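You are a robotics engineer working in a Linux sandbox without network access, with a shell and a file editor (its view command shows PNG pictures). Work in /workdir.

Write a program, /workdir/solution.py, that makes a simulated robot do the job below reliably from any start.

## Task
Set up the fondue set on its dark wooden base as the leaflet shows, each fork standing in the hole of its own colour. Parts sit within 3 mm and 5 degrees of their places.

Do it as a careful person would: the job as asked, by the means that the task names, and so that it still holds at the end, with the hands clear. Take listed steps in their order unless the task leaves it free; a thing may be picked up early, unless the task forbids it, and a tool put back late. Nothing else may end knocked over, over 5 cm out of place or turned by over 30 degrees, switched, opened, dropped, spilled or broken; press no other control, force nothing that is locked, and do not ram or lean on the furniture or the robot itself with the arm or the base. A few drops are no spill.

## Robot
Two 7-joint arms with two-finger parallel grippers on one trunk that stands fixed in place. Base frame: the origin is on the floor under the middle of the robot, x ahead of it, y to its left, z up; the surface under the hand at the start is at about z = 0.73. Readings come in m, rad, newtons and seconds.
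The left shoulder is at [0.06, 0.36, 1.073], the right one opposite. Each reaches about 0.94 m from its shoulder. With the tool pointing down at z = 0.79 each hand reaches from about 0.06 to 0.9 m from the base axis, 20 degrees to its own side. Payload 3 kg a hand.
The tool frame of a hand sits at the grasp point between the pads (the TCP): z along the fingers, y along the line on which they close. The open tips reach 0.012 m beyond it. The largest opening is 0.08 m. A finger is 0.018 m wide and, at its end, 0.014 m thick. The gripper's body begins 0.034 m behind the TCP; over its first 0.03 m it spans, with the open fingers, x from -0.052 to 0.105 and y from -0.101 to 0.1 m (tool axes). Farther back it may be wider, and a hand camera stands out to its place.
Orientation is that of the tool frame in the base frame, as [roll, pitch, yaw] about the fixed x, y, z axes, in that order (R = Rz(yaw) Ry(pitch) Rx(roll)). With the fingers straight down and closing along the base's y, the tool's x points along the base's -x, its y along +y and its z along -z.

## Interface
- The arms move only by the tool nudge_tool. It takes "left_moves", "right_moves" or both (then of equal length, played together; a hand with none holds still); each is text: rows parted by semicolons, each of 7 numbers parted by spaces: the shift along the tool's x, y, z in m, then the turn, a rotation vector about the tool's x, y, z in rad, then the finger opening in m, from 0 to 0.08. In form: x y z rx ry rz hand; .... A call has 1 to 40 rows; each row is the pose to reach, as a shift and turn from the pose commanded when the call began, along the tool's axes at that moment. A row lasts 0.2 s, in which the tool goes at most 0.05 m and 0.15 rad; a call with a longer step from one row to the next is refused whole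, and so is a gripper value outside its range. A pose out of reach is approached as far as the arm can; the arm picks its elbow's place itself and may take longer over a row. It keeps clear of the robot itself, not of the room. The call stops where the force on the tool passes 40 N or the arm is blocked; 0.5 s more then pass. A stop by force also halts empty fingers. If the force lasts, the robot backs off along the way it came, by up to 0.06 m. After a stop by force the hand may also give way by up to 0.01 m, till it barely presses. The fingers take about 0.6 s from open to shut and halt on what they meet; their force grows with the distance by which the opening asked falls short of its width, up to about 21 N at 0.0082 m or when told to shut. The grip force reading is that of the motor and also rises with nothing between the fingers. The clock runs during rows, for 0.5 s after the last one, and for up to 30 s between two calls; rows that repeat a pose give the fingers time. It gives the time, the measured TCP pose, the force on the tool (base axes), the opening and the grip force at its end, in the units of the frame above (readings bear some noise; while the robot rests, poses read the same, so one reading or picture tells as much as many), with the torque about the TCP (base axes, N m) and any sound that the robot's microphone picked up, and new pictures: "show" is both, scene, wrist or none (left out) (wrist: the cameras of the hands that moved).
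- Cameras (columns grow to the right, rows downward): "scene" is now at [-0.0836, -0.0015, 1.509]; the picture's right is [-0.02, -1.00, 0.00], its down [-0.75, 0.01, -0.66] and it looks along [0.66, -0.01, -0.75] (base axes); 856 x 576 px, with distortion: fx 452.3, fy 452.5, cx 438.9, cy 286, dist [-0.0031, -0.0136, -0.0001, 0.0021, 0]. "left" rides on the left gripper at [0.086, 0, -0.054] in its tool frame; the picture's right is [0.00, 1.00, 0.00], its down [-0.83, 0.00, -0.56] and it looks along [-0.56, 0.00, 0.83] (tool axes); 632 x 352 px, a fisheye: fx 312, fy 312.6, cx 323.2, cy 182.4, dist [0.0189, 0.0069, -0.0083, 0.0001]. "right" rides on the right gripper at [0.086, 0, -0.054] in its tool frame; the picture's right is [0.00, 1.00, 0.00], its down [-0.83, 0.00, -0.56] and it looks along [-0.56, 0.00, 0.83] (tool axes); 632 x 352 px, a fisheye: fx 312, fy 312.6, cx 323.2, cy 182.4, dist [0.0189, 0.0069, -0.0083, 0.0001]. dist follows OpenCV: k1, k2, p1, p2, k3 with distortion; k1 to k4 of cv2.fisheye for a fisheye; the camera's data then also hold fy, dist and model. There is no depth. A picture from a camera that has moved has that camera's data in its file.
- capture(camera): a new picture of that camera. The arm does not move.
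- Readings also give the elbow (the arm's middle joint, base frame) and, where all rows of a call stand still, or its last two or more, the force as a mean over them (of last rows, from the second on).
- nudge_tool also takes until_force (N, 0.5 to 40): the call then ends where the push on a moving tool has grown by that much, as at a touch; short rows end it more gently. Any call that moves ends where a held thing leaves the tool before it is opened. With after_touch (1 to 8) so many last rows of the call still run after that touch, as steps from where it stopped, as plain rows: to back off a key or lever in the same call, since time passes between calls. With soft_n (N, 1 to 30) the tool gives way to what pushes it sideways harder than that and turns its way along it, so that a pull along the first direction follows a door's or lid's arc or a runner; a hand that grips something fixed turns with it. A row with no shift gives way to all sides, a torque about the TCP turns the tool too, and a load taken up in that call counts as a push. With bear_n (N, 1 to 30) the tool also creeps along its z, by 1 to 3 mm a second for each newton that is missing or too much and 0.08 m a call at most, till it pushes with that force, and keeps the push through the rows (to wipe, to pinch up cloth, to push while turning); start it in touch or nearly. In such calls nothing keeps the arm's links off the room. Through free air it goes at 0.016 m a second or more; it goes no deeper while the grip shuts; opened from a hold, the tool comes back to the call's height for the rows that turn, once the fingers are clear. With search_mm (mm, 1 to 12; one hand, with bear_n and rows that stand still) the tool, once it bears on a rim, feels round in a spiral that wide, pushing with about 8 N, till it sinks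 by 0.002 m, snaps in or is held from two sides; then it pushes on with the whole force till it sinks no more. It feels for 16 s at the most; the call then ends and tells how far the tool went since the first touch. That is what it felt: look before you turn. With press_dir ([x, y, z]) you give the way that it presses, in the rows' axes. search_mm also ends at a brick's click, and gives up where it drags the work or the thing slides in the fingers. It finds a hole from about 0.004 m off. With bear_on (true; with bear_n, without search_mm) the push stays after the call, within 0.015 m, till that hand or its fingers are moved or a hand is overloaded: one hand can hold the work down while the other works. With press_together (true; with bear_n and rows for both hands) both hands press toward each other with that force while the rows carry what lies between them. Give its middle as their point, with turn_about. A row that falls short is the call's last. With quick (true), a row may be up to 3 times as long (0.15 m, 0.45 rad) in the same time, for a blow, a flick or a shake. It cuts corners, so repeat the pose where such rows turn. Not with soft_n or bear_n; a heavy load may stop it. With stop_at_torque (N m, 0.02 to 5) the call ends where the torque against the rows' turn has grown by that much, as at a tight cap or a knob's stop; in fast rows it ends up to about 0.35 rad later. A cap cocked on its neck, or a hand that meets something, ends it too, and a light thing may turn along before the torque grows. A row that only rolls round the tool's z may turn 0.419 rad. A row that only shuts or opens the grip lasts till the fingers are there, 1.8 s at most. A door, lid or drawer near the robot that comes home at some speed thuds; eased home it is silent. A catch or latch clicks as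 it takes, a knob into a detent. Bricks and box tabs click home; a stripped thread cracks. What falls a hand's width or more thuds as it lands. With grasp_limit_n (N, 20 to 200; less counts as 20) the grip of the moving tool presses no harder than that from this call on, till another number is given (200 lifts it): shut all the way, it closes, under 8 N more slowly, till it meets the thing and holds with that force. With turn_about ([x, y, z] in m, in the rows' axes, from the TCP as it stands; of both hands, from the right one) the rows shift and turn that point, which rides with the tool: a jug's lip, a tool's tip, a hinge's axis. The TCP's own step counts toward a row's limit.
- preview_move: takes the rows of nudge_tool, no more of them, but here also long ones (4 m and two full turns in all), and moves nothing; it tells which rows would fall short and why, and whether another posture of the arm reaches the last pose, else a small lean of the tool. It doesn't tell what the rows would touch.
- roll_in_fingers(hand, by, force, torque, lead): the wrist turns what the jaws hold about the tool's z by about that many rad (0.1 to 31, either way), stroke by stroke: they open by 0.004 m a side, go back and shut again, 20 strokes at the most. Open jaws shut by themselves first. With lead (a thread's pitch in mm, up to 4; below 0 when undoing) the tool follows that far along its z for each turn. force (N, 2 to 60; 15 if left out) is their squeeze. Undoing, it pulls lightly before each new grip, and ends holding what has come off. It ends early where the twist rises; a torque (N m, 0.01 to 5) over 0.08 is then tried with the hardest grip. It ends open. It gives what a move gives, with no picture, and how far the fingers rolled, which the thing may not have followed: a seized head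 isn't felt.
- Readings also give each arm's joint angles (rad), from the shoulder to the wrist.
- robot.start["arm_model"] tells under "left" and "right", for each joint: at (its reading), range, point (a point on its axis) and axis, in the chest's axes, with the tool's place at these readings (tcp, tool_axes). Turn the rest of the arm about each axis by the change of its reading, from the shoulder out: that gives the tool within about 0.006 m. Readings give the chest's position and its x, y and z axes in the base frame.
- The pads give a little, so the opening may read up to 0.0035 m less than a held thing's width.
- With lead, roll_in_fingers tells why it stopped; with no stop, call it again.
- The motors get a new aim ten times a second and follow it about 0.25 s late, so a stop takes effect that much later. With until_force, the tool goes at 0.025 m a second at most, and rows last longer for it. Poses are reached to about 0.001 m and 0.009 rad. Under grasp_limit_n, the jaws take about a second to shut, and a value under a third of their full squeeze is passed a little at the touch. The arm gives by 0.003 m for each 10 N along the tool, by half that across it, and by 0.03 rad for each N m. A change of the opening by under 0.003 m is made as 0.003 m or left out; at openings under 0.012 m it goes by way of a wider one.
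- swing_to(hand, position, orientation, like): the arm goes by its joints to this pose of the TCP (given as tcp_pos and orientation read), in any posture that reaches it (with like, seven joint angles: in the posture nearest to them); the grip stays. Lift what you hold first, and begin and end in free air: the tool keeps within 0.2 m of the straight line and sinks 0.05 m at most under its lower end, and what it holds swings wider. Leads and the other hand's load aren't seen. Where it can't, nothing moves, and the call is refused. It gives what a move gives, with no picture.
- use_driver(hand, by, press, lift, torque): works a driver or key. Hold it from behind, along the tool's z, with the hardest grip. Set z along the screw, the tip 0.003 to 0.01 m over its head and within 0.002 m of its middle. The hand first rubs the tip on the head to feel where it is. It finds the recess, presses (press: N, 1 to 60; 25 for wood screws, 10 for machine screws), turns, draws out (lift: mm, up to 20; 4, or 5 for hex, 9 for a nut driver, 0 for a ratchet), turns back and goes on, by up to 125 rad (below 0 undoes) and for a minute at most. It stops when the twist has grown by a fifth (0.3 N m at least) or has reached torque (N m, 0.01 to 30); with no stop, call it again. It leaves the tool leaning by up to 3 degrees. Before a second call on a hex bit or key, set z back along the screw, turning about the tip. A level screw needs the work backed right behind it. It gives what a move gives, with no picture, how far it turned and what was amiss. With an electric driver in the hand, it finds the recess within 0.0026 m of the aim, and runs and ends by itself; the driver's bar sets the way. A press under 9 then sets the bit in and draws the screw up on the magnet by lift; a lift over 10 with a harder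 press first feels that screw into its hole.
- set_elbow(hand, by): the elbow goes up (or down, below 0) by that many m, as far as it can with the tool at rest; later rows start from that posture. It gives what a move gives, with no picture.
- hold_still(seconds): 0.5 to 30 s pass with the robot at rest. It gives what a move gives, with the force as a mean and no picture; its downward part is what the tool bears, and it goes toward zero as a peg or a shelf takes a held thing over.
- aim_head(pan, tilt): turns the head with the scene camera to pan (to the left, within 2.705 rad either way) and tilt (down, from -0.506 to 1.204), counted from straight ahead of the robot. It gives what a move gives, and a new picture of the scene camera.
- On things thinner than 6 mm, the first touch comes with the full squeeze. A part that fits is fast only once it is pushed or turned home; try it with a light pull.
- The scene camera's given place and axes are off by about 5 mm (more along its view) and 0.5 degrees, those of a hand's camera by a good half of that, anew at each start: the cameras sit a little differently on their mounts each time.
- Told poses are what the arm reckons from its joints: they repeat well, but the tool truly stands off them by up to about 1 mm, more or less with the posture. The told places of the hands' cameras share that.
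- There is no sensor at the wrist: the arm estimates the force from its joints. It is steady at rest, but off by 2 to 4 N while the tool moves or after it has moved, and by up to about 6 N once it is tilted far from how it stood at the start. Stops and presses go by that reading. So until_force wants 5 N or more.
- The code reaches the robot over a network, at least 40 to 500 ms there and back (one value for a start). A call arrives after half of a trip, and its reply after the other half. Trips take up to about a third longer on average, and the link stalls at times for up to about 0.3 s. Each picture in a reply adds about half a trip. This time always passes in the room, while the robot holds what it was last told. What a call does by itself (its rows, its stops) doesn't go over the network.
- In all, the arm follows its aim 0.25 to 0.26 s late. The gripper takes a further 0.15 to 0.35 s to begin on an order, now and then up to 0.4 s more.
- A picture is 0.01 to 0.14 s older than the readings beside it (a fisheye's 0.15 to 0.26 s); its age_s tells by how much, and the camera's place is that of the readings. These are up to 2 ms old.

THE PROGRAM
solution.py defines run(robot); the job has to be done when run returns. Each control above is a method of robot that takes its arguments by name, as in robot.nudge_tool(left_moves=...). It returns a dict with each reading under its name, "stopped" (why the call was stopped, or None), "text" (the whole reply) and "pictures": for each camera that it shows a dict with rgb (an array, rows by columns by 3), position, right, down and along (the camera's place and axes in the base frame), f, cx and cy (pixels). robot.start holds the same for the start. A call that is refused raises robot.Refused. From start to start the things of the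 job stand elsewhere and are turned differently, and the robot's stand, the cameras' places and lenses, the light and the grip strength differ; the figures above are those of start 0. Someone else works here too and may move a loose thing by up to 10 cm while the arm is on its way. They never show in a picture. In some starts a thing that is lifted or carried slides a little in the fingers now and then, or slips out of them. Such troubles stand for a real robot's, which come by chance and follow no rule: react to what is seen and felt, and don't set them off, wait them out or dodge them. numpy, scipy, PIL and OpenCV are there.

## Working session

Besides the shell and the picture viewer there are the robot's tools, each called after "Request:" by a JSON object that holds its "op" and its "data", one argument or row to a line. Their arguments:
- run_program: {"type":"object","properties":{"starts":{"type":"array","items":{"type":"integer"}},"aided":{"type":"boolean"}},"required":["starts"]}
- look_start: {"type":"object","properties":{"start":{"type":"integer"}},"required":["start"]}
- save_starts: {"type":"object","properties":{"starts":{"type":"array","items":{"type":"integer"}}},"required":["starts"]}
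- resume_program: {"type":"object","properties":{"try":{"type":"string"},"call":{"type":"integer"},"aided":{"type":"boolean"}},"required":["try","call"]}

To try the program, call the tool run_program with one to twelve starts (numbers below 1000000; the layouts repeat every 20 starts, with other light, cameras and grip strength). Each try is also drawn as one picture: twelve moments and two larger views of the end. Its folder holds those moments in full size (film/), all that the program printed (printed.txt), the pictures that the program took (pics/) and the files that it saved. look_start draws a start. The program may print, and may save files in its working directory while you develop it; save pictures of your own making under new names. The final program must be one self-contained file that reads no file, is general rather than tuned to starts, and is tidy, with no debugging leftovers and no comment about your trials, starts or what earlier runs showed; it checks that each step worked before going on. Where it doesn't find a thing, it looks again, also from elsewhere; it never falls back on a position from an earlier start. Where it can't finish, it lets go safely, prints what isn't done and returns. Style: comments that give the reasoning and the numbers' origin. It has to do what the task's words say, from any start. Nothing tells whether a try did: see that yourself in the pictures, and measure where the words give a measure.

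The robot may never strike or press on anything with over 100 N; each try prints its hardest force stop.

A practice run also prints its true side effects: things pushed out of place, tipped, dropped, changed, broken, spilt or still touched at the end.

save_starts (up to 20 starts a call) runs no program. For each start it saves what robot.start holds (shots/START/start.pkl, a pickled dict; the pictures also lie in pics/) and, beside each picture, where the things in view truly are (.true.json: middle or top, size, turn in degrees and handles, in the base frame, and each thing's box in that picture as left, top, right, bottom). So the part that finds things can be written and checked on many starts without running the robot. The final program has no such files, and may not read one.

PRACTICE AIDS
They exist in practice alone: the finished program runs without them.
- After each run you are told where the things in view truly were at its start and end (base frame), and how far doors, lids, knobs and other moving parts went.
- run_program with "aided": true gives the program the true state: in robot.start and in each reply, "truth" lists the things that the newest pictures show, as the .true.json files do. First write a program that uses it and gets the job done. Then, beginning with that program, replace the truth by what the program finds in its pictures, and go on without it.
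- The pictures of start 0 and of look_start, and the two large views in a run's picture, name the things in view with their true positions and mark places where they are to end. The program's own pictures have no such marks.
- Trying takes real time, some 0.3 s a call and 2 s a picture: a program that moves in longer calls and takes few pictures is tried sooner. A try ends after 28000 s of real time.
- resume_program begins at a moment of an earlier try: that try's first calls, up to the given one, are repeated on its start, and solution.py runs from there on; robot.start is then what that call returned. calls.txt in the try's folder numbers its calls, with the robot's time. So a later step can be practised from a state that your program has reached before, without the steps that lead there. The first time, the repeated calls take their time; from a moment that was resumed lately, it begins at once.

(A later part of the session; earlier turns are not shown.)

View /tmp/m0.png

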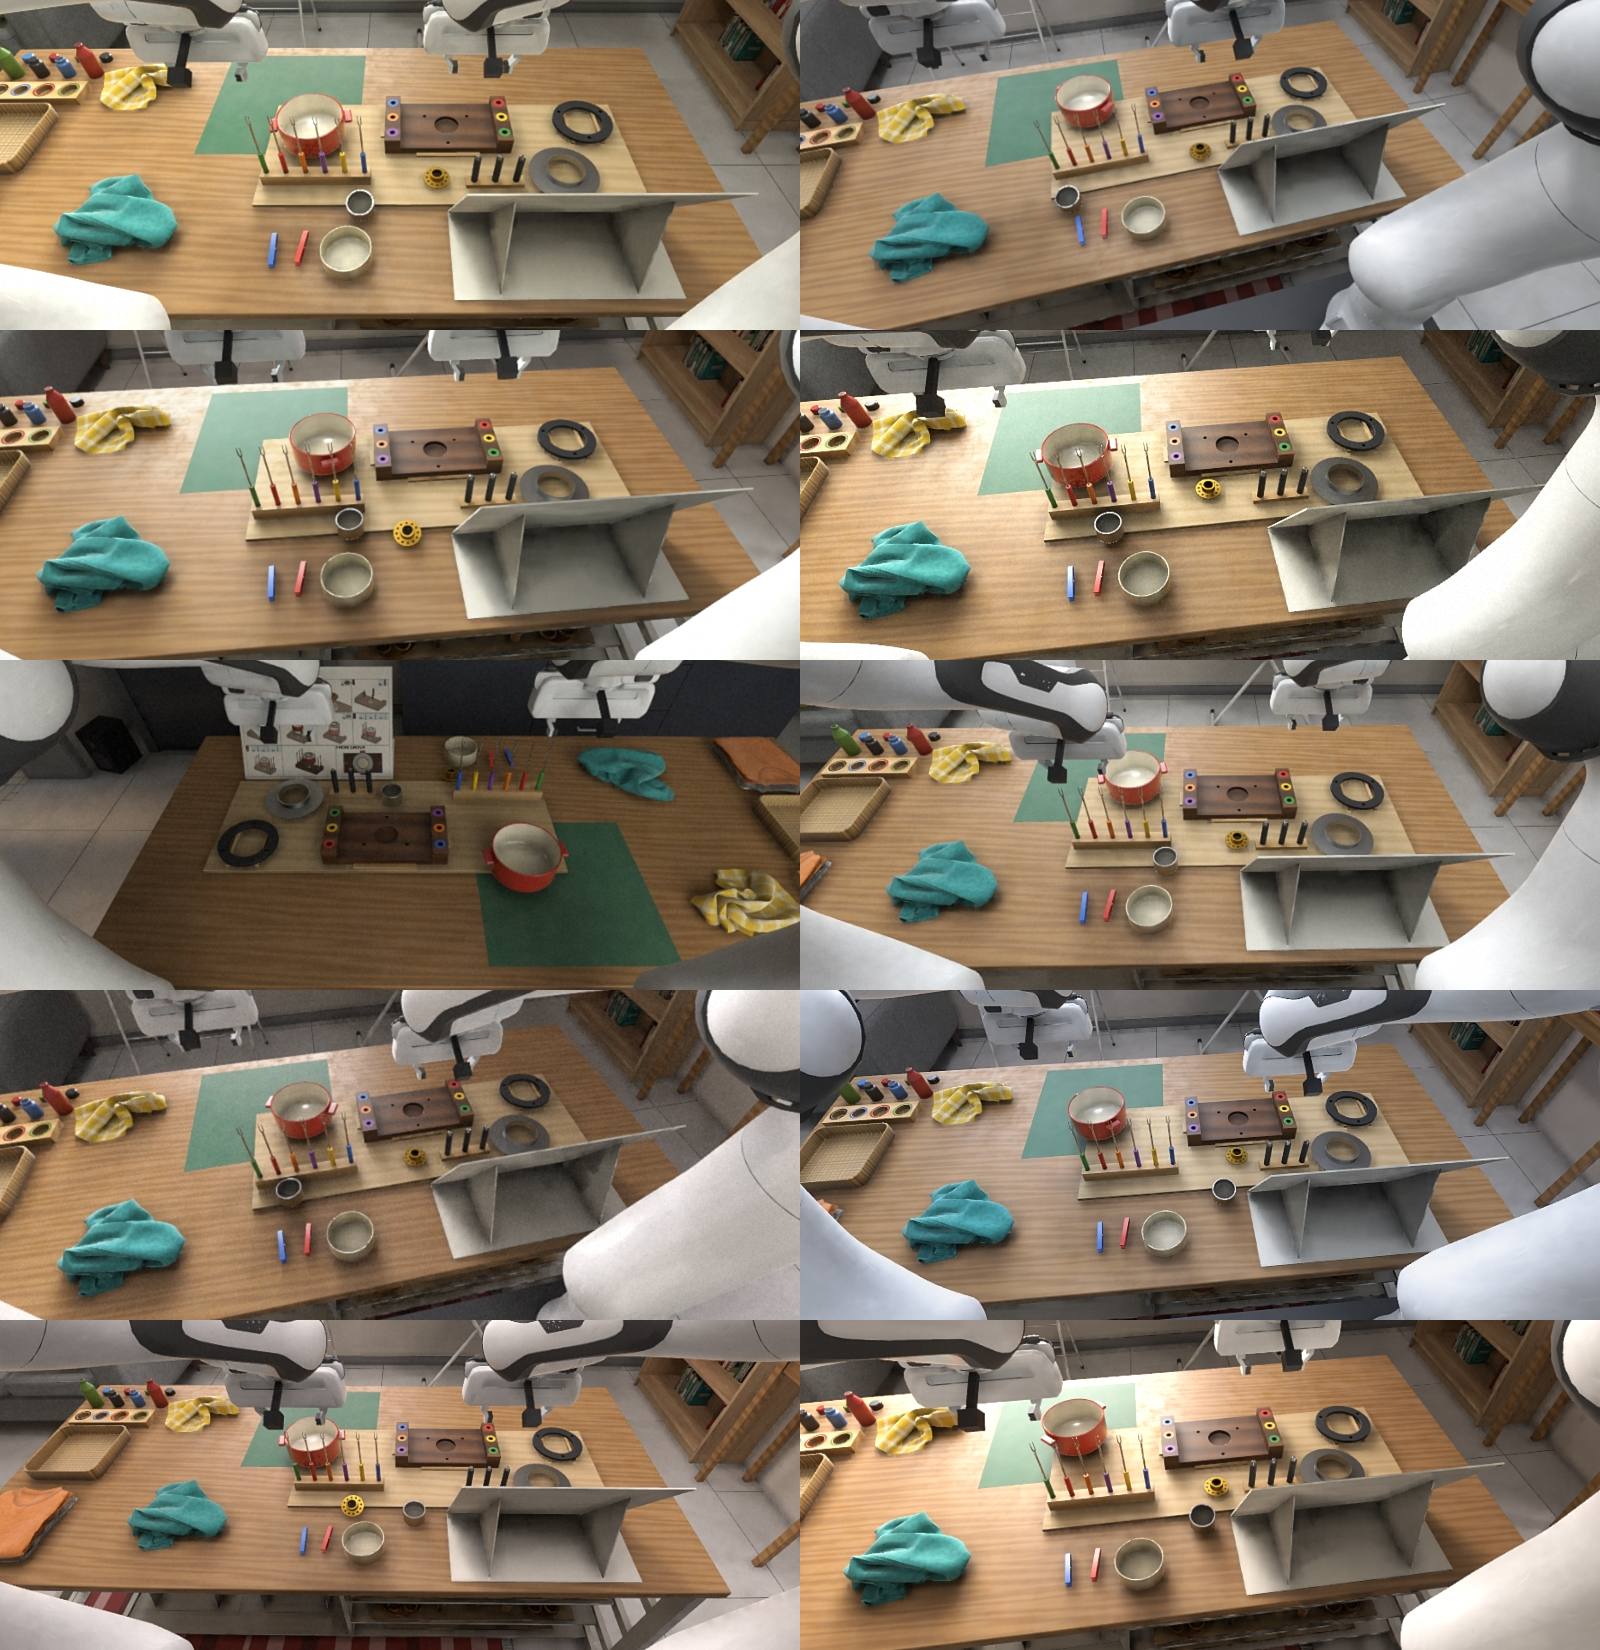

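View /tmp/m10.png

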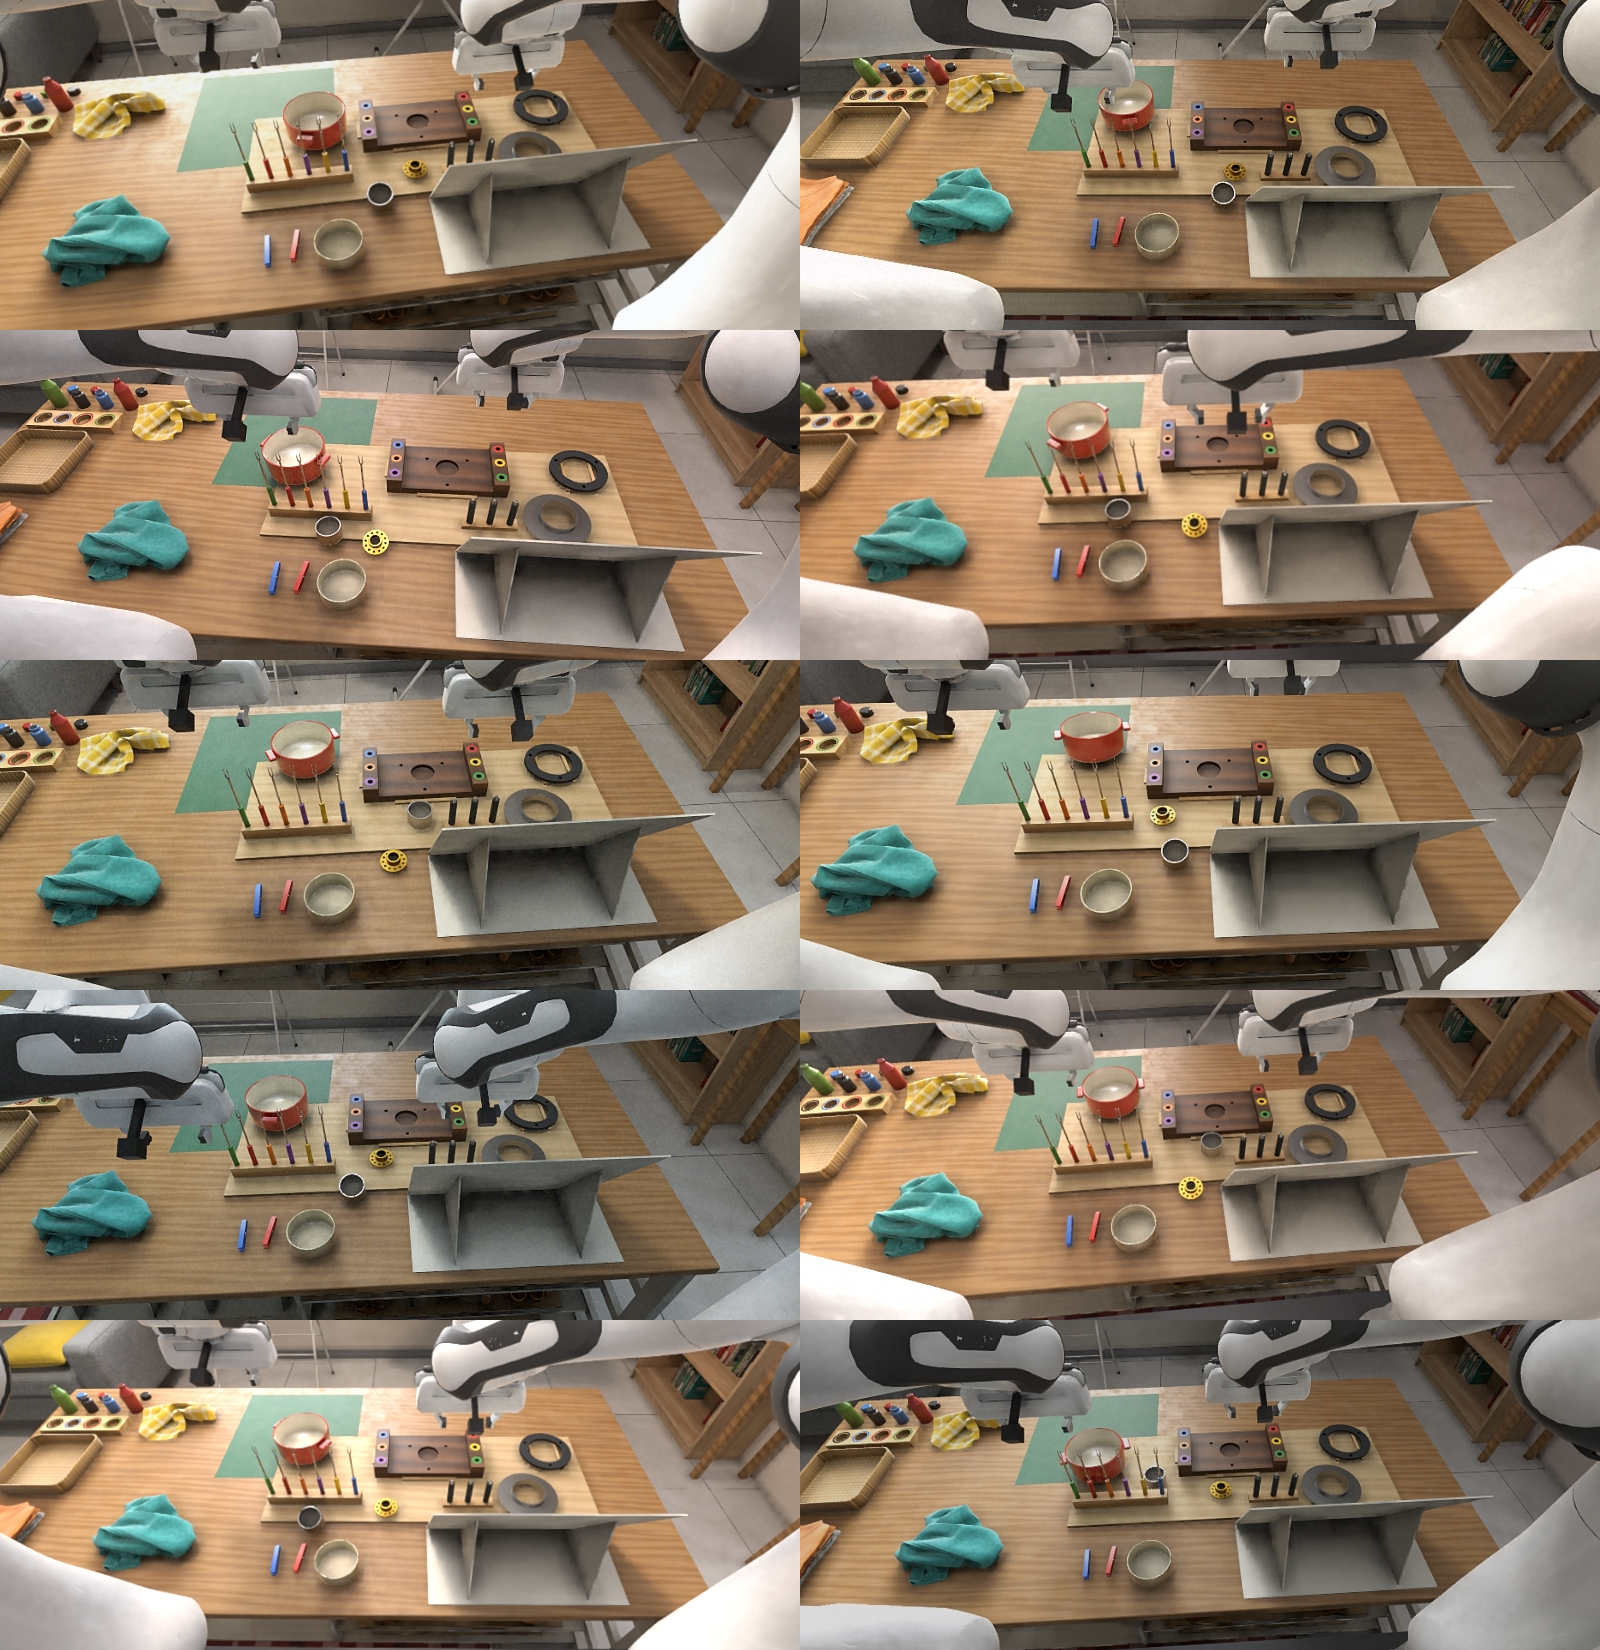

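```bash
mkdir -p /workdir/dev; cd /workdir; cat > dev/lib0.py <<'E'
import numpy as np, cv2
from scipy.spatial.transform import Rotation as Rot
DOWN=np.diag([-1.,1,-1])
def rz(a): return Rot.from_euler('z',a).as_matrix()
def ry(a): return Rot.from_euler('y',a).as_matrix()
def rx(a): return Rot.from_euler('x',a).as_matrix()
class Arm:
    def __init__(s,robot,side):
        s.r=robot; s.side=side; s.sync(robot.start); s.open=robot.start[side+'_gripper_width']; s.last=robot.start
    def sync(s,d):
        s.p=np.array(d[s.side+'_tcp_pos'],float); s.R=Rot.from_euler('xyz',d[s.side+'_orientation']).as_matrix()
    def go(s,p=None,R=None,g=None,step=0.04,hold=0,**kw):
        p=s.p if p is None else np.array(p,float); R=s.R if R is None else R; g=s.open if g is None else g
        dp=s.R.T@(p-s.p); dr=Rot.from_matrix(s.R.T@R).as_rotvec()
        n=int(max(1,np.ceil(np.linalg.norm(dp)/step),np.ceil(np.linalg.norm(dr)/0.13)))
        rows=[' '.join('%.5f'%v for v in [*(dp*k/n),*(dr*k/n),g]) for k in list(range(1,n+1))+[n]*hold]
        d=s.r.nudge_tool(**{s.side+'_moves':';'.join(rows)},**kw)
        s.open=g; s.last=d
        if d['stopped']: s.sync(d); print('STOP',d['stopped'])
        else: s.p,s.R=p,R
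        print(s.side,'cmd',np.round(p,4),'at',d[s.side+'_tcp_pos'],d[s.side+'_orientation'],'F',d[s.side+'_contact_force'],'w',d[s.side+'_gripper_width'],d[s.side+'_grasp_force'],'t',d['clock'])
        return d
    def cam_at(s,c,R):
        return s.go(np.array(c)-R@np.array([0.086,0,-0.054]),R,hold=2)
    def shot(s):
        return s.r.capture(camera=s.side)
E
cat dev/lib0.py > solution.py; cat >> solution.py <<'E'
def run(robot):
    L=Arm(robot,'left'); Rr=Arm(robot,'right')
    d=L.go([0.55,0.25,1.05],hold=1)
    print(d['text'])
    R=ry(-0.7)@DOWN
    L.cam_at([0.60,0.25,0.98],R); d=L.shot(); print(d['text'])
    for y in (0.35,0.25,0.15):
        for z,x in ((1.0,0.73),(0.93,0.70)):
            L.cam_at([x,y,z],ry(-0.45)@DOWN if z<0.95 else ry(-0.6)@DOWN); L.shot()
    L.go([0.5,0.4,1.1],DOWN)
    robot.aim_head(pan=0.25,tilt=0.6)
E
```

```text
(no output)
```

Request:
{"op": "run_program", "data": {
  "starts": [4]
}}

```text
start 4: the program ran to its end; ended at 21 s after 17 calls; force stops 0; side effects: none; picture: runs/003_start4/film.png
truly, at the start (base frame, m): burner cup middle [0.713, 0.04, 0.757], turned -103.0 degrees; burner crown middle [0.809, -0.124, 0.747], turned 44.0 degrees; stand leg middle [0.735, 0.1, 0.786], turned -90.0 degrees; stand leg middle [0.735, 0.145, 0.786], turned -90.0 degrees; stand leg middle [0.735, 0.19, 0.786], turned -90.0 degrees; pot ring middle [0.555, 0.38, 0.751], turned -90.0 degrees; cheese pot middle [0.484, -0.259, 0.779], turned -173.0 degrees; splash collar middle [0.713, 0.3, 0.751], turned -90.0 degrees; fondue fork middle [0.725, -0.303, 0.836], turned -90.0 degrees; fondue fork middle [0.725, -0.177, 0.836], turned -90.0 degrees; fondue fork middle [0.725, -0.345, 0.836], turned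 -90.0 degrees; fondue fork middle [0.725, -0.135, 0.836], turned -90.0 degrees; fondue fork middle [0.725, -0.261, 0.836], turned -90.0 degrees; fondue fork middle [0.725, -0.219, 0.836], turned -90.0 degrees; fondue base middle [0.573, 0.05, 0.761], turned -90.0 degrees; fondue leaflet middle [0.9, 0.25, 0.863], turned -90.0 degrees
truly, at the end (base frame, m): burner cup middle [0.713, 0.04, 0.757], turned -103.0 degrees; burner crown middle [0.809, -0.124, 0.747], turned 44.0 degrees; stand leg middle [0.735, 0.1, 0.786], turned -90.0 degrees; stand leg middle [0.735, 0.145, 0.786], turned -90.0 degrees; stand leg middle [0.735, 0.19, 0.786], turned -90.0 degrees; pot ring middle [0.555, 0.38, 0.751], turned -90.0 degrees; cheese pot middle [0.484, -0.259, 0.779], turned -173.0 degrees; splash collar middle [0.713, 0.3, 0.751], turned -90.0 degrees; fondue fork middle [0.725, -0.303, 0.836], turned -90.0 degrees; fondue fork middle [0.725, -0.177, 0.836], turned -90.0 degrees; fondue fork middle [0.725, -0.345, 0.836], turned -90.0 degrees; fondue fork middle [0.725, -0.135, 0.836], turned -90.0 degrees; fondue fork middle [0.725, -0.261, 0.836], turned -90.0 degrees; fondue fork middle [0.725, -0.219, 0.836], turned -90.0 degrees
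left cmd [0.55 0.25 1.05] at [0.5495, 0.2502, 1.0502] [3.141, 0.004, -3.14] F [0.0, 0.5, -0.3] w 0.0799 0.1 t 1.2
clock: 1.2
left_tcp_pos: [0.5495, 0.2502, 1.0502]
left_orientation: [3.141, 0.004, -3.14]
left_contact_force: [0.0, 0.5, -0.3]
left_torque: [-0.22, 0.07, 0.06]
left_gripper_width: 0.0799
left_grasp_force: 0.1
left_joint angles: [0.122, -0.115, 0.098, 2.258, 0.012, 0.993, 0.211]
left_elbow: [0.1041, 0.3472, 1.3961]
right_tcp_pos: [0.5664, -0.3196, 1.0645]
right_orientation: [-3.141, -0.002, -3.142]
right_contact_force: [-0.8, -1.2, -0.5]
right_torque: [0.23, -0.05, 0.11]
right_gripper_width: 0.0799
right_grasp_force: 0.0
right_joint angles: [0.021, -0.108, 0.058, 2.213, 0.007, 1.037, 0.075]
right_elbow: [0.1072, -0.354, 1.396]
left joints allow a turn about the tool's z of: [3.84, -1.745]
chest position: [-0.0002, 0.0, 1.073]
chest axes: [[1.0, 0.0001, 0.0001], [-0.0001, 1.0, 0.0], [-0.0001, 0.0, 1.0]]
head pan, tilt: [-0.002, 0.812]
left cmd [0.7006 0.25   0.9941] at [0.7006, 0.2504, 0.9939] [-3.138, 0.696, -3.138] F [-1.4, 0.4, -0.8] w 0.0799 0.0 t 3.5
taken
left cmd [0.8315 0.35   1.004 ] at [0.8314, 0.3501, 1.0041] [-3.14, 0.602, -3.14] F [-0.5, 1.2, -1.8] w 0.0799 0.1 t 6.0
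left cmd [0.8009 0.35   0.9188] at [0.8012, 0.3503, 0.9192] [-3.14, 0.452, -3.142] F [0.2, 1.6, -0.1] w 0.0799 0.1 t 8.0
left cmd [0.8315 0.25   1.004 ] at [0.8312, 0.2502, 1.0042] [-3.136, 0.602, -3.138] F [0.2, -1.1, -2.2] w 0.0799 0.0 t 10.2
left cmd [0.8009 0.25   0.9188] at [0.8006, 0.2504, 0.9187] [-3.138, 0.449, -3.138] F [0.3, 1.1, -0.1] w 0.0799 0.1 t 12.2
left cmd [0.8315 0.15   1.004 ] at [0.8313, 0.15, 1.0039] [3.14, 0.597, -3.142] F [0.6, -0.3, 1.5] w 0.0799 0.1 t 14.4
left cmd [0.8009 0.15   0.9188] at [0.8009, 0.1505, 0.9185] [3.14, 0.45, -3.14] F [1.2, -0.8, -2.2] w 0.0799 0.0 t 16.4
left cmd [0.5 0.4 1.1] at [0.5005, 0.3999, 1.0996] [-3.138, 0.002, -3.142] F [0.6, 0.2, -2.4] w 0.0799 0.1 t 19.6
```

```bash
cd /workdir; ls runs/003_start4 runs/003_start4/pics; cat runs/003_start4/calls.txt | head -30; cat > dev/mont.py <<'E'
import sys,glob
from PIL import Image, ImageDraw
# mont.py out cols scale files...
out,cols,sc=sys.argv[1],int(sys.argv[2]),float(sys.argv[3]); fs=sys.argv[4:]
ims=[Image.open(f).convert('RGB') for f in fs]
ims=[i.resize((int(i.width*sc),int(i.height*sc)),Image.LANCZOS) for i in ims]
w=max(i.width for i in ims);h=max(i.height for i in ims)
W=Image.new('RGB',(w*cols,h*((len(ims)+cols-1)//cols)))
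for k,(i,f) in enumerate(zip(ims,fs)):
    ImageDraw.Draw(i).text((3,3),'/'.join(f.split('/')[-3::2]),fill=(255,255,0)); W.paste(i,((k%cols)*w,(k//cols)*h))
W.save(out)
E
python3 - <<'E'
from PIL import Image
import glob
fs=sorted(glob.glob('/workdir/runs/003_start4/pics/*left.png'))
print(fs)
Image.open(fs[1] if fs[0].endswith('000_left.png') else fs[0]).rotate(180).resize((1580,880),Image.LANCZOS).save('/tmp/a.png')
E
```

```text
runs/003_start4:
calls.txt
film
film.png
pics
printed.txt
solution.py

runs/003_start4/pics:
000_left.json
000_left.png
000_right.json
000_right.png
000_scene.json
000_scene.png
003_left.json
003_left.png
006_left.json
006_left.png
008_left.json
008_left.png
010_left.json
010_left.png
013_left.json
013_left.png
015_left.json
015_left.png
017_left.json
017_left.png
020_scene.json
020_scene.png
1 1.2 s nudge_tool
2 3.5 s nudge_tool
3 3.8 s capture
4 6.0 s nudge_tool
5 6.2 s capture
6 8.0 s nudge_tool
7 8.2 s capture
8 10.2 s nudge_tool
9 10.4 s capture
10 12.2 s nudge_tool
11 12.4 s capture
12 14.4 s nudge_tool
13 14.6 s capture
14 16.4 s nudge_tool
15 16.6 s capture
16 19.6 s nudge_tool
17 21.0 s aim_head
['/workdir/runs/003_start4/pics/000_left.png', '/workdir/runs/003_start4/pics/003_left.png', '/workdir/runs/003_start4/pics/006_left.png', '/workdir/runs/003_start4/pics/008_left.png', '/workdir/runs/003_start4/pics/010_left.png', '/workdir/runs/003_start4/pics/013_left.png', '/workdir/runs/003_start4/pics/015_left.png', '/workdir/runs/003_start4/pics/017_left.png']
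```

View /tmp/a.png

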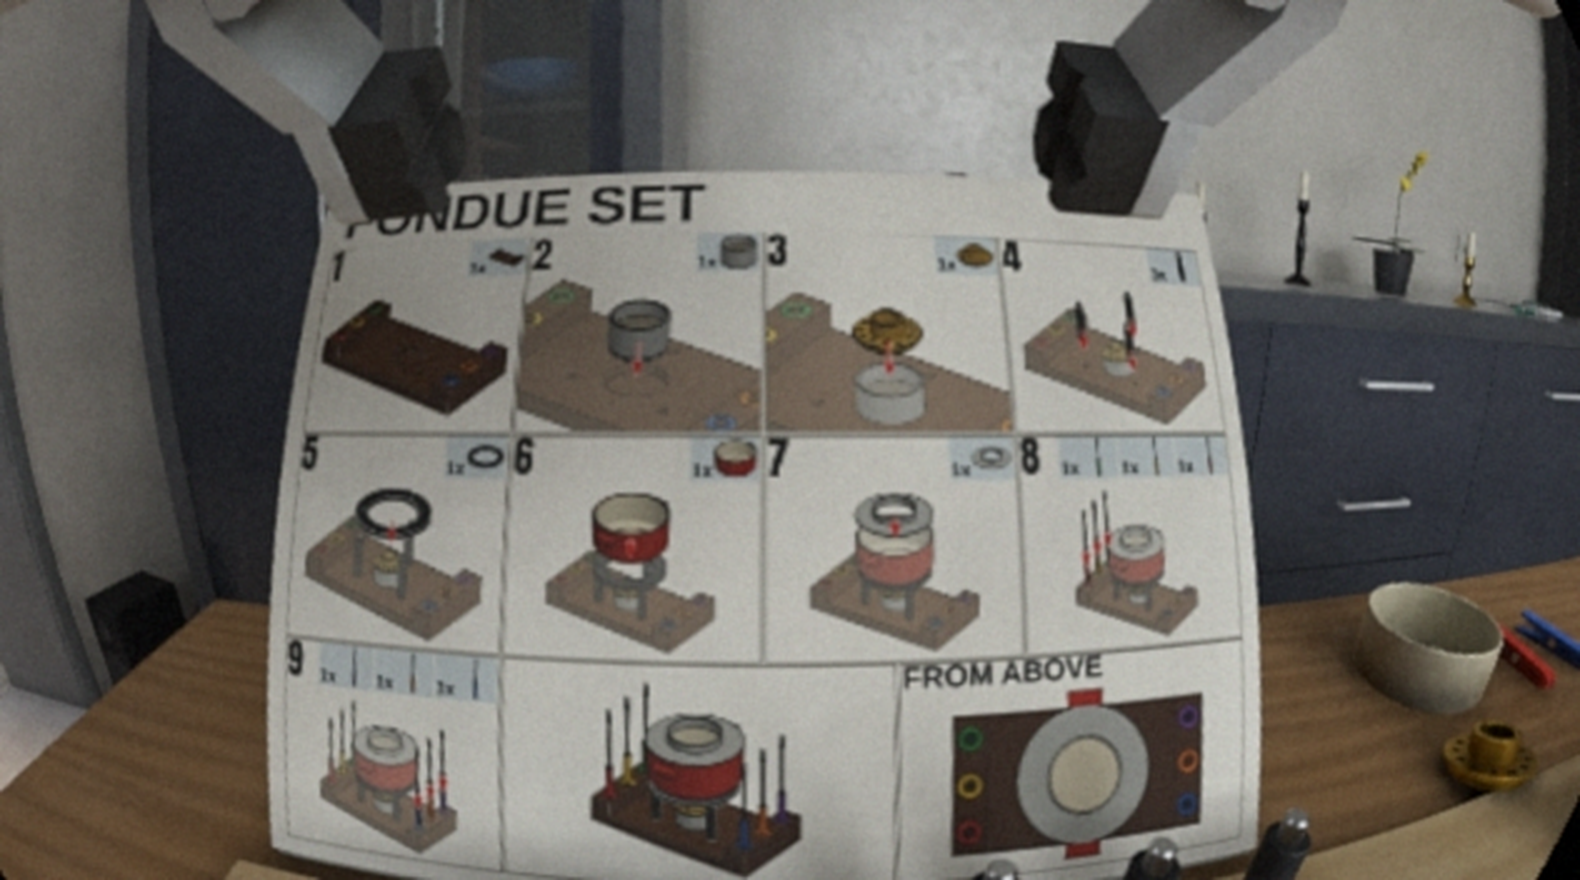

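```bash
cd /workdir; cat > dev/cam.py <<'E'
import numpy as np, cv2, json
from PIL import Image
def load(path):
    d=json.load(open(path.replace('.png','.json'))); d['rgb']=np.array(Image.open(path).convert('RGB'))
    for k in ('position','right','down','along','dist'): d[k]=np.array(d[k],float)
    return d
def project(c,P):
    P=np.asarray(P,float)-c['position']
    x,y,z=P@c['right'],P@c['down'],P@c['along']
    k=c['dist']
    if c['model']=='fisheye':
        r=np.hypot(x,y)+1e-12; t=np.arctan2(r,z); t2=t*t
        s=t*(1+t2*(k[0]+t2*(k[1]+t2*(k[2]+t2*k[3]))))/r
        u,v=x*s,y*s
    else:
        x=x/z;y=y/z;r2=x*x+y*y; s=1+r2*(k[0]+r2*(k[1]+r2*k[4]))
        u=x*s+2*k[2]*x*y+k[3]*(r2+2*x*x); v=y*s+k[2]*(r2+2*y*y)+2*k[3]*x*y
    return np.stack([c['f']*u+c['cx'],c['fy']*v+c['cy']],-1)
def ray(c,uv):
    uv=np.asarray(uv,float); u=(uv[...,0]-c['cx'])/c['f']; v=(uv[...,1]-c['cy'])/c['fy']; k=c['dist']
    if c['model']=='fisheye':
        r=np.hypot(u,v)+1e-12; t=r.copy()
        for _ in range(10):
            t2=t*t; t=r/(1+t2*(k[0]+t2*(k[1]+t2*(k[2]+t2*k[3]))))
        x,y,z=u/r*np.sin(t),v/r*np.sin(t),np.cos(t)
    else:
        x,y=u.copy(),v.copy()
        for _ in range(10):
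            r2=x*x+y*y; s=1+r2*(k[0]+r2*(k[1]+r2*k[4]))
            x,y=(u-2*k[2]*x*y-k[3]*(r2+2*x*x))/s,(v-k[2]*(r2+2*y*y)-2*k[3]*x*y)/s
        z=np.ones_like(x)
    d=x[...,None]*c['right']+y[...,None]*c['down']+z[...,None]*c['along']
    return d/np.linalg.norm(d,axis=-1,keepdims=True)
def onz(c,uv,z):
    d=ray(c,uv); return c['position']+d*((z-c['position'][2])/d[...,2])[...,None]
def rect(c,o,U,V,w,h,px,interp=cv2.INTER_CUBIC):
    a=(np.arange(int(w/px))-int(w/px)/2)*px; b=(np.arange(int(h/px))-int(h/px)/2)*px
    P=np.array(o)+a[None,:,None]*np.array(U,float)+b[:,None,None]*np.array(V,float)
    uv=project(c,P).astype(np.float32)
    return cv2.remap(c['rgb'],uv[...,0],uv[...,1],interp)
def grid(im,px,step=0.01,col=(0,255,255)):
    im=im.copy(); h,w=im.shape[:2]
    for k in range(-60,61):
        x=int(round(w/2+k*step/px)); y=int(round(h/2+k*step/px))
        L=12 if k%5==0 else 6
        if 0<=x<w: im[:L,x]=col; im[-L:,x]=col; im[h//2-2:h//2+3,x]=col
        if 0<=y<h: im[y,:L]=col; im[y,-L:]=col; im[y,w//2-2:w//2+3]=col
    return im
E
python3 - <<'E'
import sys; sys.path.insert(0,'/workdir/dev')
from cam import *
ims=[]
for n,y in ((6,.35),(15,.15),(8,.35),(17,.15)):
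    c=load('/workdir/runs/003_start4/pics/%03d_left.png'%n)
    z=0.9 if n in(6,15) else 0.82
    ims.append(rect(c,[0.83+(z-0.73)*0.3,y,z],[0,-1,0],[-0.29,0,-0.957],0.26,0.19,0.00032))
Image.fromarray(np.vstack([np.hstack(ims[:2]),np.hstack(ims[2:])])).save('/tmp/a.png')
E
```

```text
(no output)
```

View /tmp/a.png

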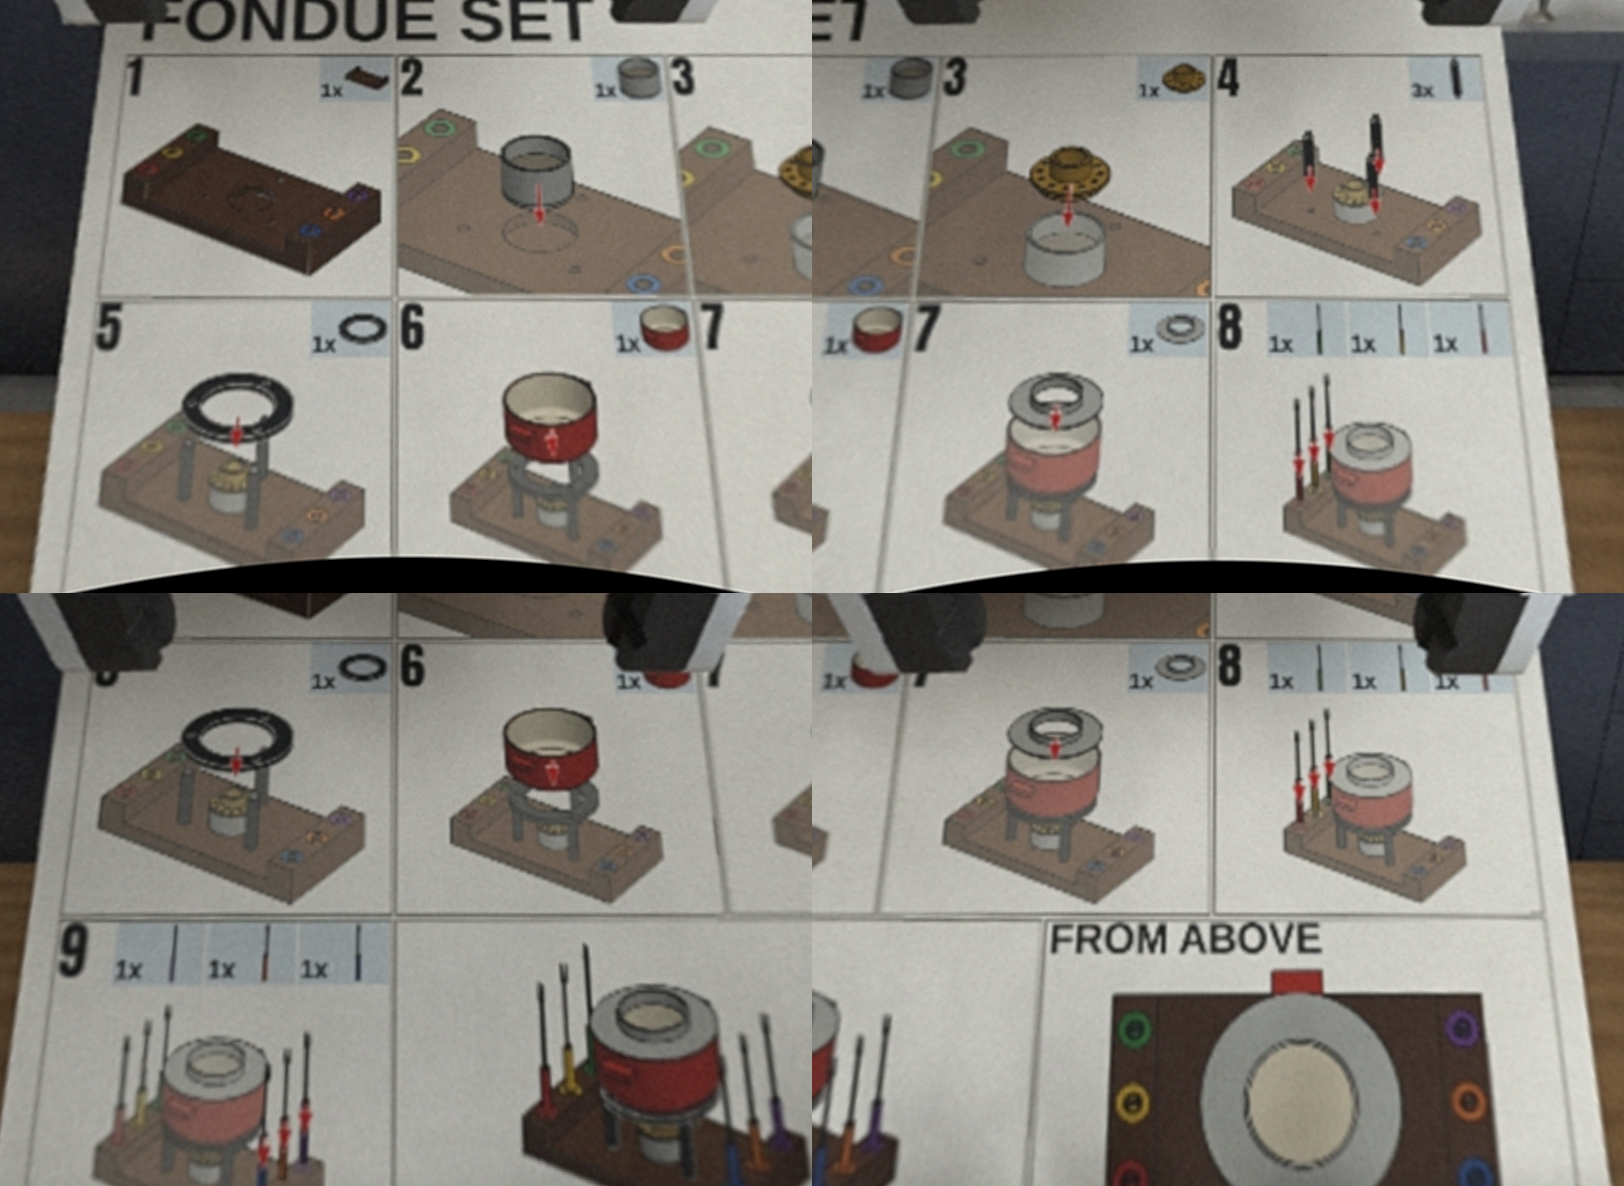

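```bash
cd /workdir; cat dev/lib0.py > solution.py; cat >> solution.py <<'E'
def run(robot):
    L=Arm(robot,'left'); Rr=Arm(robot,'right')
    print(robot.start.get('truth'))
    L.go([0.6,0.25,1.05])
    L.go(g=0.08)
    # leaflet close-ups
    for y,z,x,a in ((0.11,0.885,0.735,0.28),(0.24,0.885,0.735,0.28)):
        L.cam_at([x-0.03,y,z+0.08],ry(-a)@DOWN)
        L.cam_at([x,y,z+0.012],ry(-a)@DOWN); L.shot()
        L.cam_at([x-0.03,y,z+0.08],ry(-a)@DOWN)
    TOP=ry(0.594)@DOWN
    L.go([0.55,0.3,1.05],DOWN)
    for c in ([0.713,0.3,0.92],[0.555,0.38,0.92],[0.573,0.05,0.95],[0.573,0.05,0.89],[0.573,0.17,0.91]):
        L.cam_at(c,ry(0.3)@DOWN); L.shot()
    # oblique
    for c in ([0.58,0.31,0.86],[0.42,0.38,0.84],[0.40,0.05,0.86]):
        L.cam_at([c[0],c[1],0.96],DOWN); L.cam_at(c,DOWN); L.shot(); L.cam_at([c[0],c[1],0.96],DOWN)
    L.cam_at([0.58,0.12,0.96],DOWN); L.cam_at([0.58,0.12,0.865],DOWN); L.shot()
    L.cam_at([0.59,0.04,0.865],DOWN); L.shot()
    L.go([0.5,0.4,1.1],DOWN)
    for c in ([0.484,-0.259,0.99],[0.33,-0.259,0.93],[0.56,-0.24,0.93]):
        Rr.cam_at([c[0],c[1],1.05],DOWN);Rr.cam_at(c,ry(0.3)@DOWN if c[2]>0.95 else DOWN); Rr.shot()
        Rr.cam_at([c[0],c[1],1.05],DOWN)
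    Rr.cam_at([0.70,-0.24,1.04],ry(0.2)@DOWN); Rr.shot()
E
```

```text
(no output)
```

Request:
{"op": "run_program", "data": {
  "starts": [24],
  "aided": true
}}

```text
start 24: the program crashed; ended at 0 s after 1 calls; force stops 0; side effects: none; picture: runs/004_start24/film.png
truly, at the start (base frame, m): burner cup middle [0.713, 0.04, 0.757], turned -103.0 degrees; burner crown middle [0.809, -0.124, 0.747], turned 44.0 degrees; stand leg middle [0.735, 0.1, 0.786], turned -90.0 degrees; stand leg middle [0.735, 0.145, 0.786], turned -90.0 degrees; stand leg middle [0.735, 0.19, 0.786], turned -90.0 degrees; pot ring middle [0.555, 0.38, 0.751], turned -90.0 degrees; cheese pot middle [0.484, -0.259, 0.779], turned -173.0 degrees; splash collar middle [0.713, 0.3, 0.751], turned -90.0 degrees; fondue fork middle [0.725, -0.303, 0.836], turned -90.0 degrees; fondue fork middle [0.725, -0.177, 0.836], turned -90.0 degrees; fondue fork middle [0.725, -0.345, 0.836], turned -90.0 degrees; fondue fork middle [0.725, -0.135, 0.836], turned -90.0 degrees; fondue fork middle [0.725, -0.261, 0.836], turned -90.0 degrees; fondue fork middle [0.725, -0.219, 0.836], turned -90.0 degrees; fondue base middle [0.573, 0.05, 0.761], turned -90.0 degrees; fondue parts board middle [0.635, 0.05, 0.749], turned -90.0 degrees
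truly, at the end (base frame, m): burner cup middle [0.713, 0.04, 0.757], turned -103.0 degrees; burner crown middle [0.809, -0.124, 0.747], turned 44.0 degrees; stand leg middle [0.735, 0.1, 0.786], turned -90.0 degrees; stand leg middle [0.735, 0.145, 0.786], turned -90.0 degrees; stand leg middle [0.735, 0.19, 0.786], turned -90.0 degrees; pot ring middle [0.555, 0.38, 0.751], turned -90.0 degrees; cheese pot middle [0.484, -0.259, 0.779], turned -173.0 degrees; splash collar middle [0.713, 0.3, 0.751], turned -90.0 degrees; fondue fork middle [0.725, -0.303, 0.836], turned -90.0 degrees; fondue fork middle [0.725, -0.177, 0.836], turned -90.0 degrees; fondue fork middle [0.725, -0.345, 0.836], turned -90.0 degrees; fondue fork middle [0.725, -0.135, 0.836], turned -90.0 degrees; fondue fork middle [0.725, -0.261, 0.836], turned -90.0 degrees; fondue fork middle [0.725, -0.219, 0.836], turned -90.0 degrees; fondue base middle [0.573, 0.05, 0.761], turned -90.0 degrees; fondue parts board middle [0.635, 0.05, 0.749], turned -90.0 degrees
86], 'size': [0.015, 0.015, 0.087], 'yaw': -90.0, 'tilt': 0, 'foot_top_z': [0.742, 0.829]}, {'name': 'stand leg', 'centre': [0.735, 0.19, 0.786], 'size': [0.015, 0.015, 0.087], 'yaw': -90.0, 'tilt': 0, 'foot_top_z': [0.742, 0.829]}, {'name': 'pot ring', 'centre': [0.555, 0.38, 0.751], 'size': [0.142, 0.142, 0.009], 'yaw': -90.0, 'tilt': 0, 'foot_top_z': [0.747, 0.756]}, {'name': 'cheese pot', 'centre': [0.484, -0.259, 0.779], 'size': [0.15, 0.184, 0.079], 'yaw': -173.0, 'tilt': 0, 'foot_top_z': [0.739, 0.818]}, {'name': 'splash collar', 'centre': [0.713, 0.3, 0.751], 'size': [0.152, 0.152, 0.024], 'yaw': -90.0, 'tilt': 0, 'foot_top_z': [0.739, 0.763]}, {'name': 'fondue fork', 'centre': [0.725, -0.303, 0.836], 'size': [0.011, 0.011, 0.194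], 'yaw': -90.0, 'tilt': 0, 'foot_top_z': [0.739, 0.933]}, {'name': 'fondue fork', 'centre': [0.725, -0.177, 0.836], 'size': [0.011, 0.011, 0.194], 'yaw': -90.0, 'tilt': 0, 'foot_top_z': [0.739, 0.933]}, {'name': 'fondue fork', 'centre': [0.725, -0.345, 0.836], 'size': [0.011, 0.011, 0.194], 'yaw': -90.0, 'tilt': 0, 'foot_top_z': [0.739, 0.933]}, {'name': 'fondue fork', 'centre': [0.725, -0.135, 0.836], 'size': [0.011, 0.011, 0.194], 'yaw': -90.0, 'tilt': 0, 'foot_top_z': [0.739, 0.933]}, {'name': 'fondue fork', 'centre': [0.725, -0.261, 0.836], 'size': [0.011, 0.011, 0.194], 'yaw': -90.0, 'tilt': 0, 'foot_top_z': [0.739, 0.933]}, {'name': 'fondue fork', 'centre': [0.725, -0.219, 0.836], 'size': [0.011, 0.011, 0.194], 'yaw': -90.0, 'tilt': 0, 'foot_top_z': [0.739, 0.933]}, {'name': 'fondue base', 'centre': [0.573, 0.05, 0.761], 'size': [0.29, 0.15, 0.045], 'yaw': -90.0, 'tilt': 0, 'foot_top_z': [0.739, 0.784]}, {'name': 'fondue parts board', 'centre': [0.635, 0.05, 0.749], 'size': [0.84, 0.31, 0.039], 'yaw': -90.0, 'tilt': 0, 'foot_top_z': [0.73, 0.769]}]
Traceback (most recent call last):
  File "solution.py", line 30, in run
    L.go([0.6,0.25,1.05])
    ~~~~^^^^^^^^^^^^^^^^^
  File "solution.py", line 17, in go
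    d=s.r.nudge_tool(**{s.side+'_moves':';'.join(rows)},**kw)
Refused: 0.0801 is not a number from 0 to 0.08
```

```bash
cd /workdir; sed -i "s/s.open=robot.start\[side+'_gripper_width'\]/s.open=min(0.08,robot.start[side+'_gripper_width'])/" dev/lib0.py solution.py; sed -i "/print(robot.start.get('truth'))/d" solution.py; sed -i "s/^        print(s.side,'cmd'/        if s.verbose: print(s.side,'cmd'/; s/^class Arm:/class Arm:\n    verbose=False/" dev/lib0.py solution.py
```

```text
(no output)
```

Request:
{"op": "run_program", "data": {
  "starts": [24],
  "aided": true
}}

```text
start 24: the program ran to its end; ended at 85 s after 53 calls; force stops 0; side effects: none; picture: runs/005_start24/film.png
truly, at the start (base frame, m): burner cup middle [0.713, 0.04, 0.757], turned -103.0 degrees; burner crown middle [0.809, -0.124, 0.747], turned 44.0 degrees; stand leg middle [0.735, 0.1, 0.786], turned -90.0 degrees; stand leg middle [0.735, 0.145, 0.786], turned -90.0 degrees; stand leg middle [0.735, 0.19, 0.786], turned -90.0 degrees; pot ring middle [0.555, 0.38, 0.751], turned -90.0 degrees; cheese pot middle [0.484, -0.259, 0.779], turned -173.0 degrees; splash collar middle [0.713, 0.3, 0.751], turned -90.0 degrees; fondue fork middle [0.725, -0.303, 0.836], turned -90.0 degrees; fondue fork middle [0.725, -0.177, 0.836], turned -90.0 degrees; fondue fork middle [0.725, -0.345, 0.836], turned -90.0 degrees; fondue fork middle [0.725, -0.135, 0.836], turned -90.0 degrees; fondue fork middle [0.725, -0.261, 0.836], turned -90.0 degrees; fondue fork middle [0.725, -0.219, 0.836], turned -90.0 degrees; fondue base middle [0.573, 0.05, 0.761], turned -90.0 degrees; fondue parts board middle [0.635, 0.05, 0.749], turned -90.0 degrees
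truly, at the end (base frame, m): burner cup middle [0.707, -0.011, 0.757], turned -109.0 degrees; burner crown middle [0.809, -0.124, 0.747], turned 44.0 degrees; stand leg middle [0.735, 0.1, 0.786], turned -90.0 degrees; stand leg middle [0.735, 0.145, 0.786], turned -90.0 degrees; stand leg middle [0.735, 0.19, 0.786], turned -90.0 degrees; pot ring middle [0.555, 0.38, 0.751], turned -90.0 degrees; cheese pot middle [0.484, -0.259, 0.779], turned -173.0 degrees; splash collar middle [0.713, 0.3, 0.751], turned -90.0 degrees; fondue fork middle [0.725, -0.303, 0.836], turned -90.0 degrees; fondue fork middle [0.725, -0.177, 0.836], turned -90.0 degrees; fondue fork middle [0.725, -0.345, 0.836], turned -90.0 degrees; fondue fork middle [0.725, -0.135, 0.836], turned -90.0 degrees; fondue fork middle [0.725, -0.261, 0.836], turned -90.0 degrees; fondue fork middle [0.725, -0.219, 0.836], turned -90.0 degrees; peg middle [0.89, -0.25, 0.738], turned -6.0 degrees; peg middle [0.895, -0.305, 0.738], turned 5.0 degrees
```

```bash
cd /workdir; ls runs/005_start24/pics/*.png | xargs -n1 basename | tr '\n' ' '; python3 - <<'E'
from PIL import Image
import glob
fs=sorted(glob.glob('/workdir/runs/005_start24/pics/*.png'))[3:]
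ims=[Image.open(f).rotate(180).resize((948,528),Image.LANCZOS) for f in fs]
for j,k in enumerate((0,6,12)):
    W=Image.new('RGB',(1896,528*(3 if k<12 else 2)))
    for i,im in enumerate(ims[k:k+6]): W.paste(im,((i%2)*948,(i//2)*528))
    W.save(f'/tmp/a{j}.png')
E
```

```text
000_left.png 000_right.png 000_scene.png 006_left.png 011_left.png 016_left.png 019_left.png 021_left.png 024_left.png 026_left.png 030_left.png 035_left.png 040_left.png 045_left.png 047_left.png 052_right.png 057_right.png 062_right.png 066_right.png 
```

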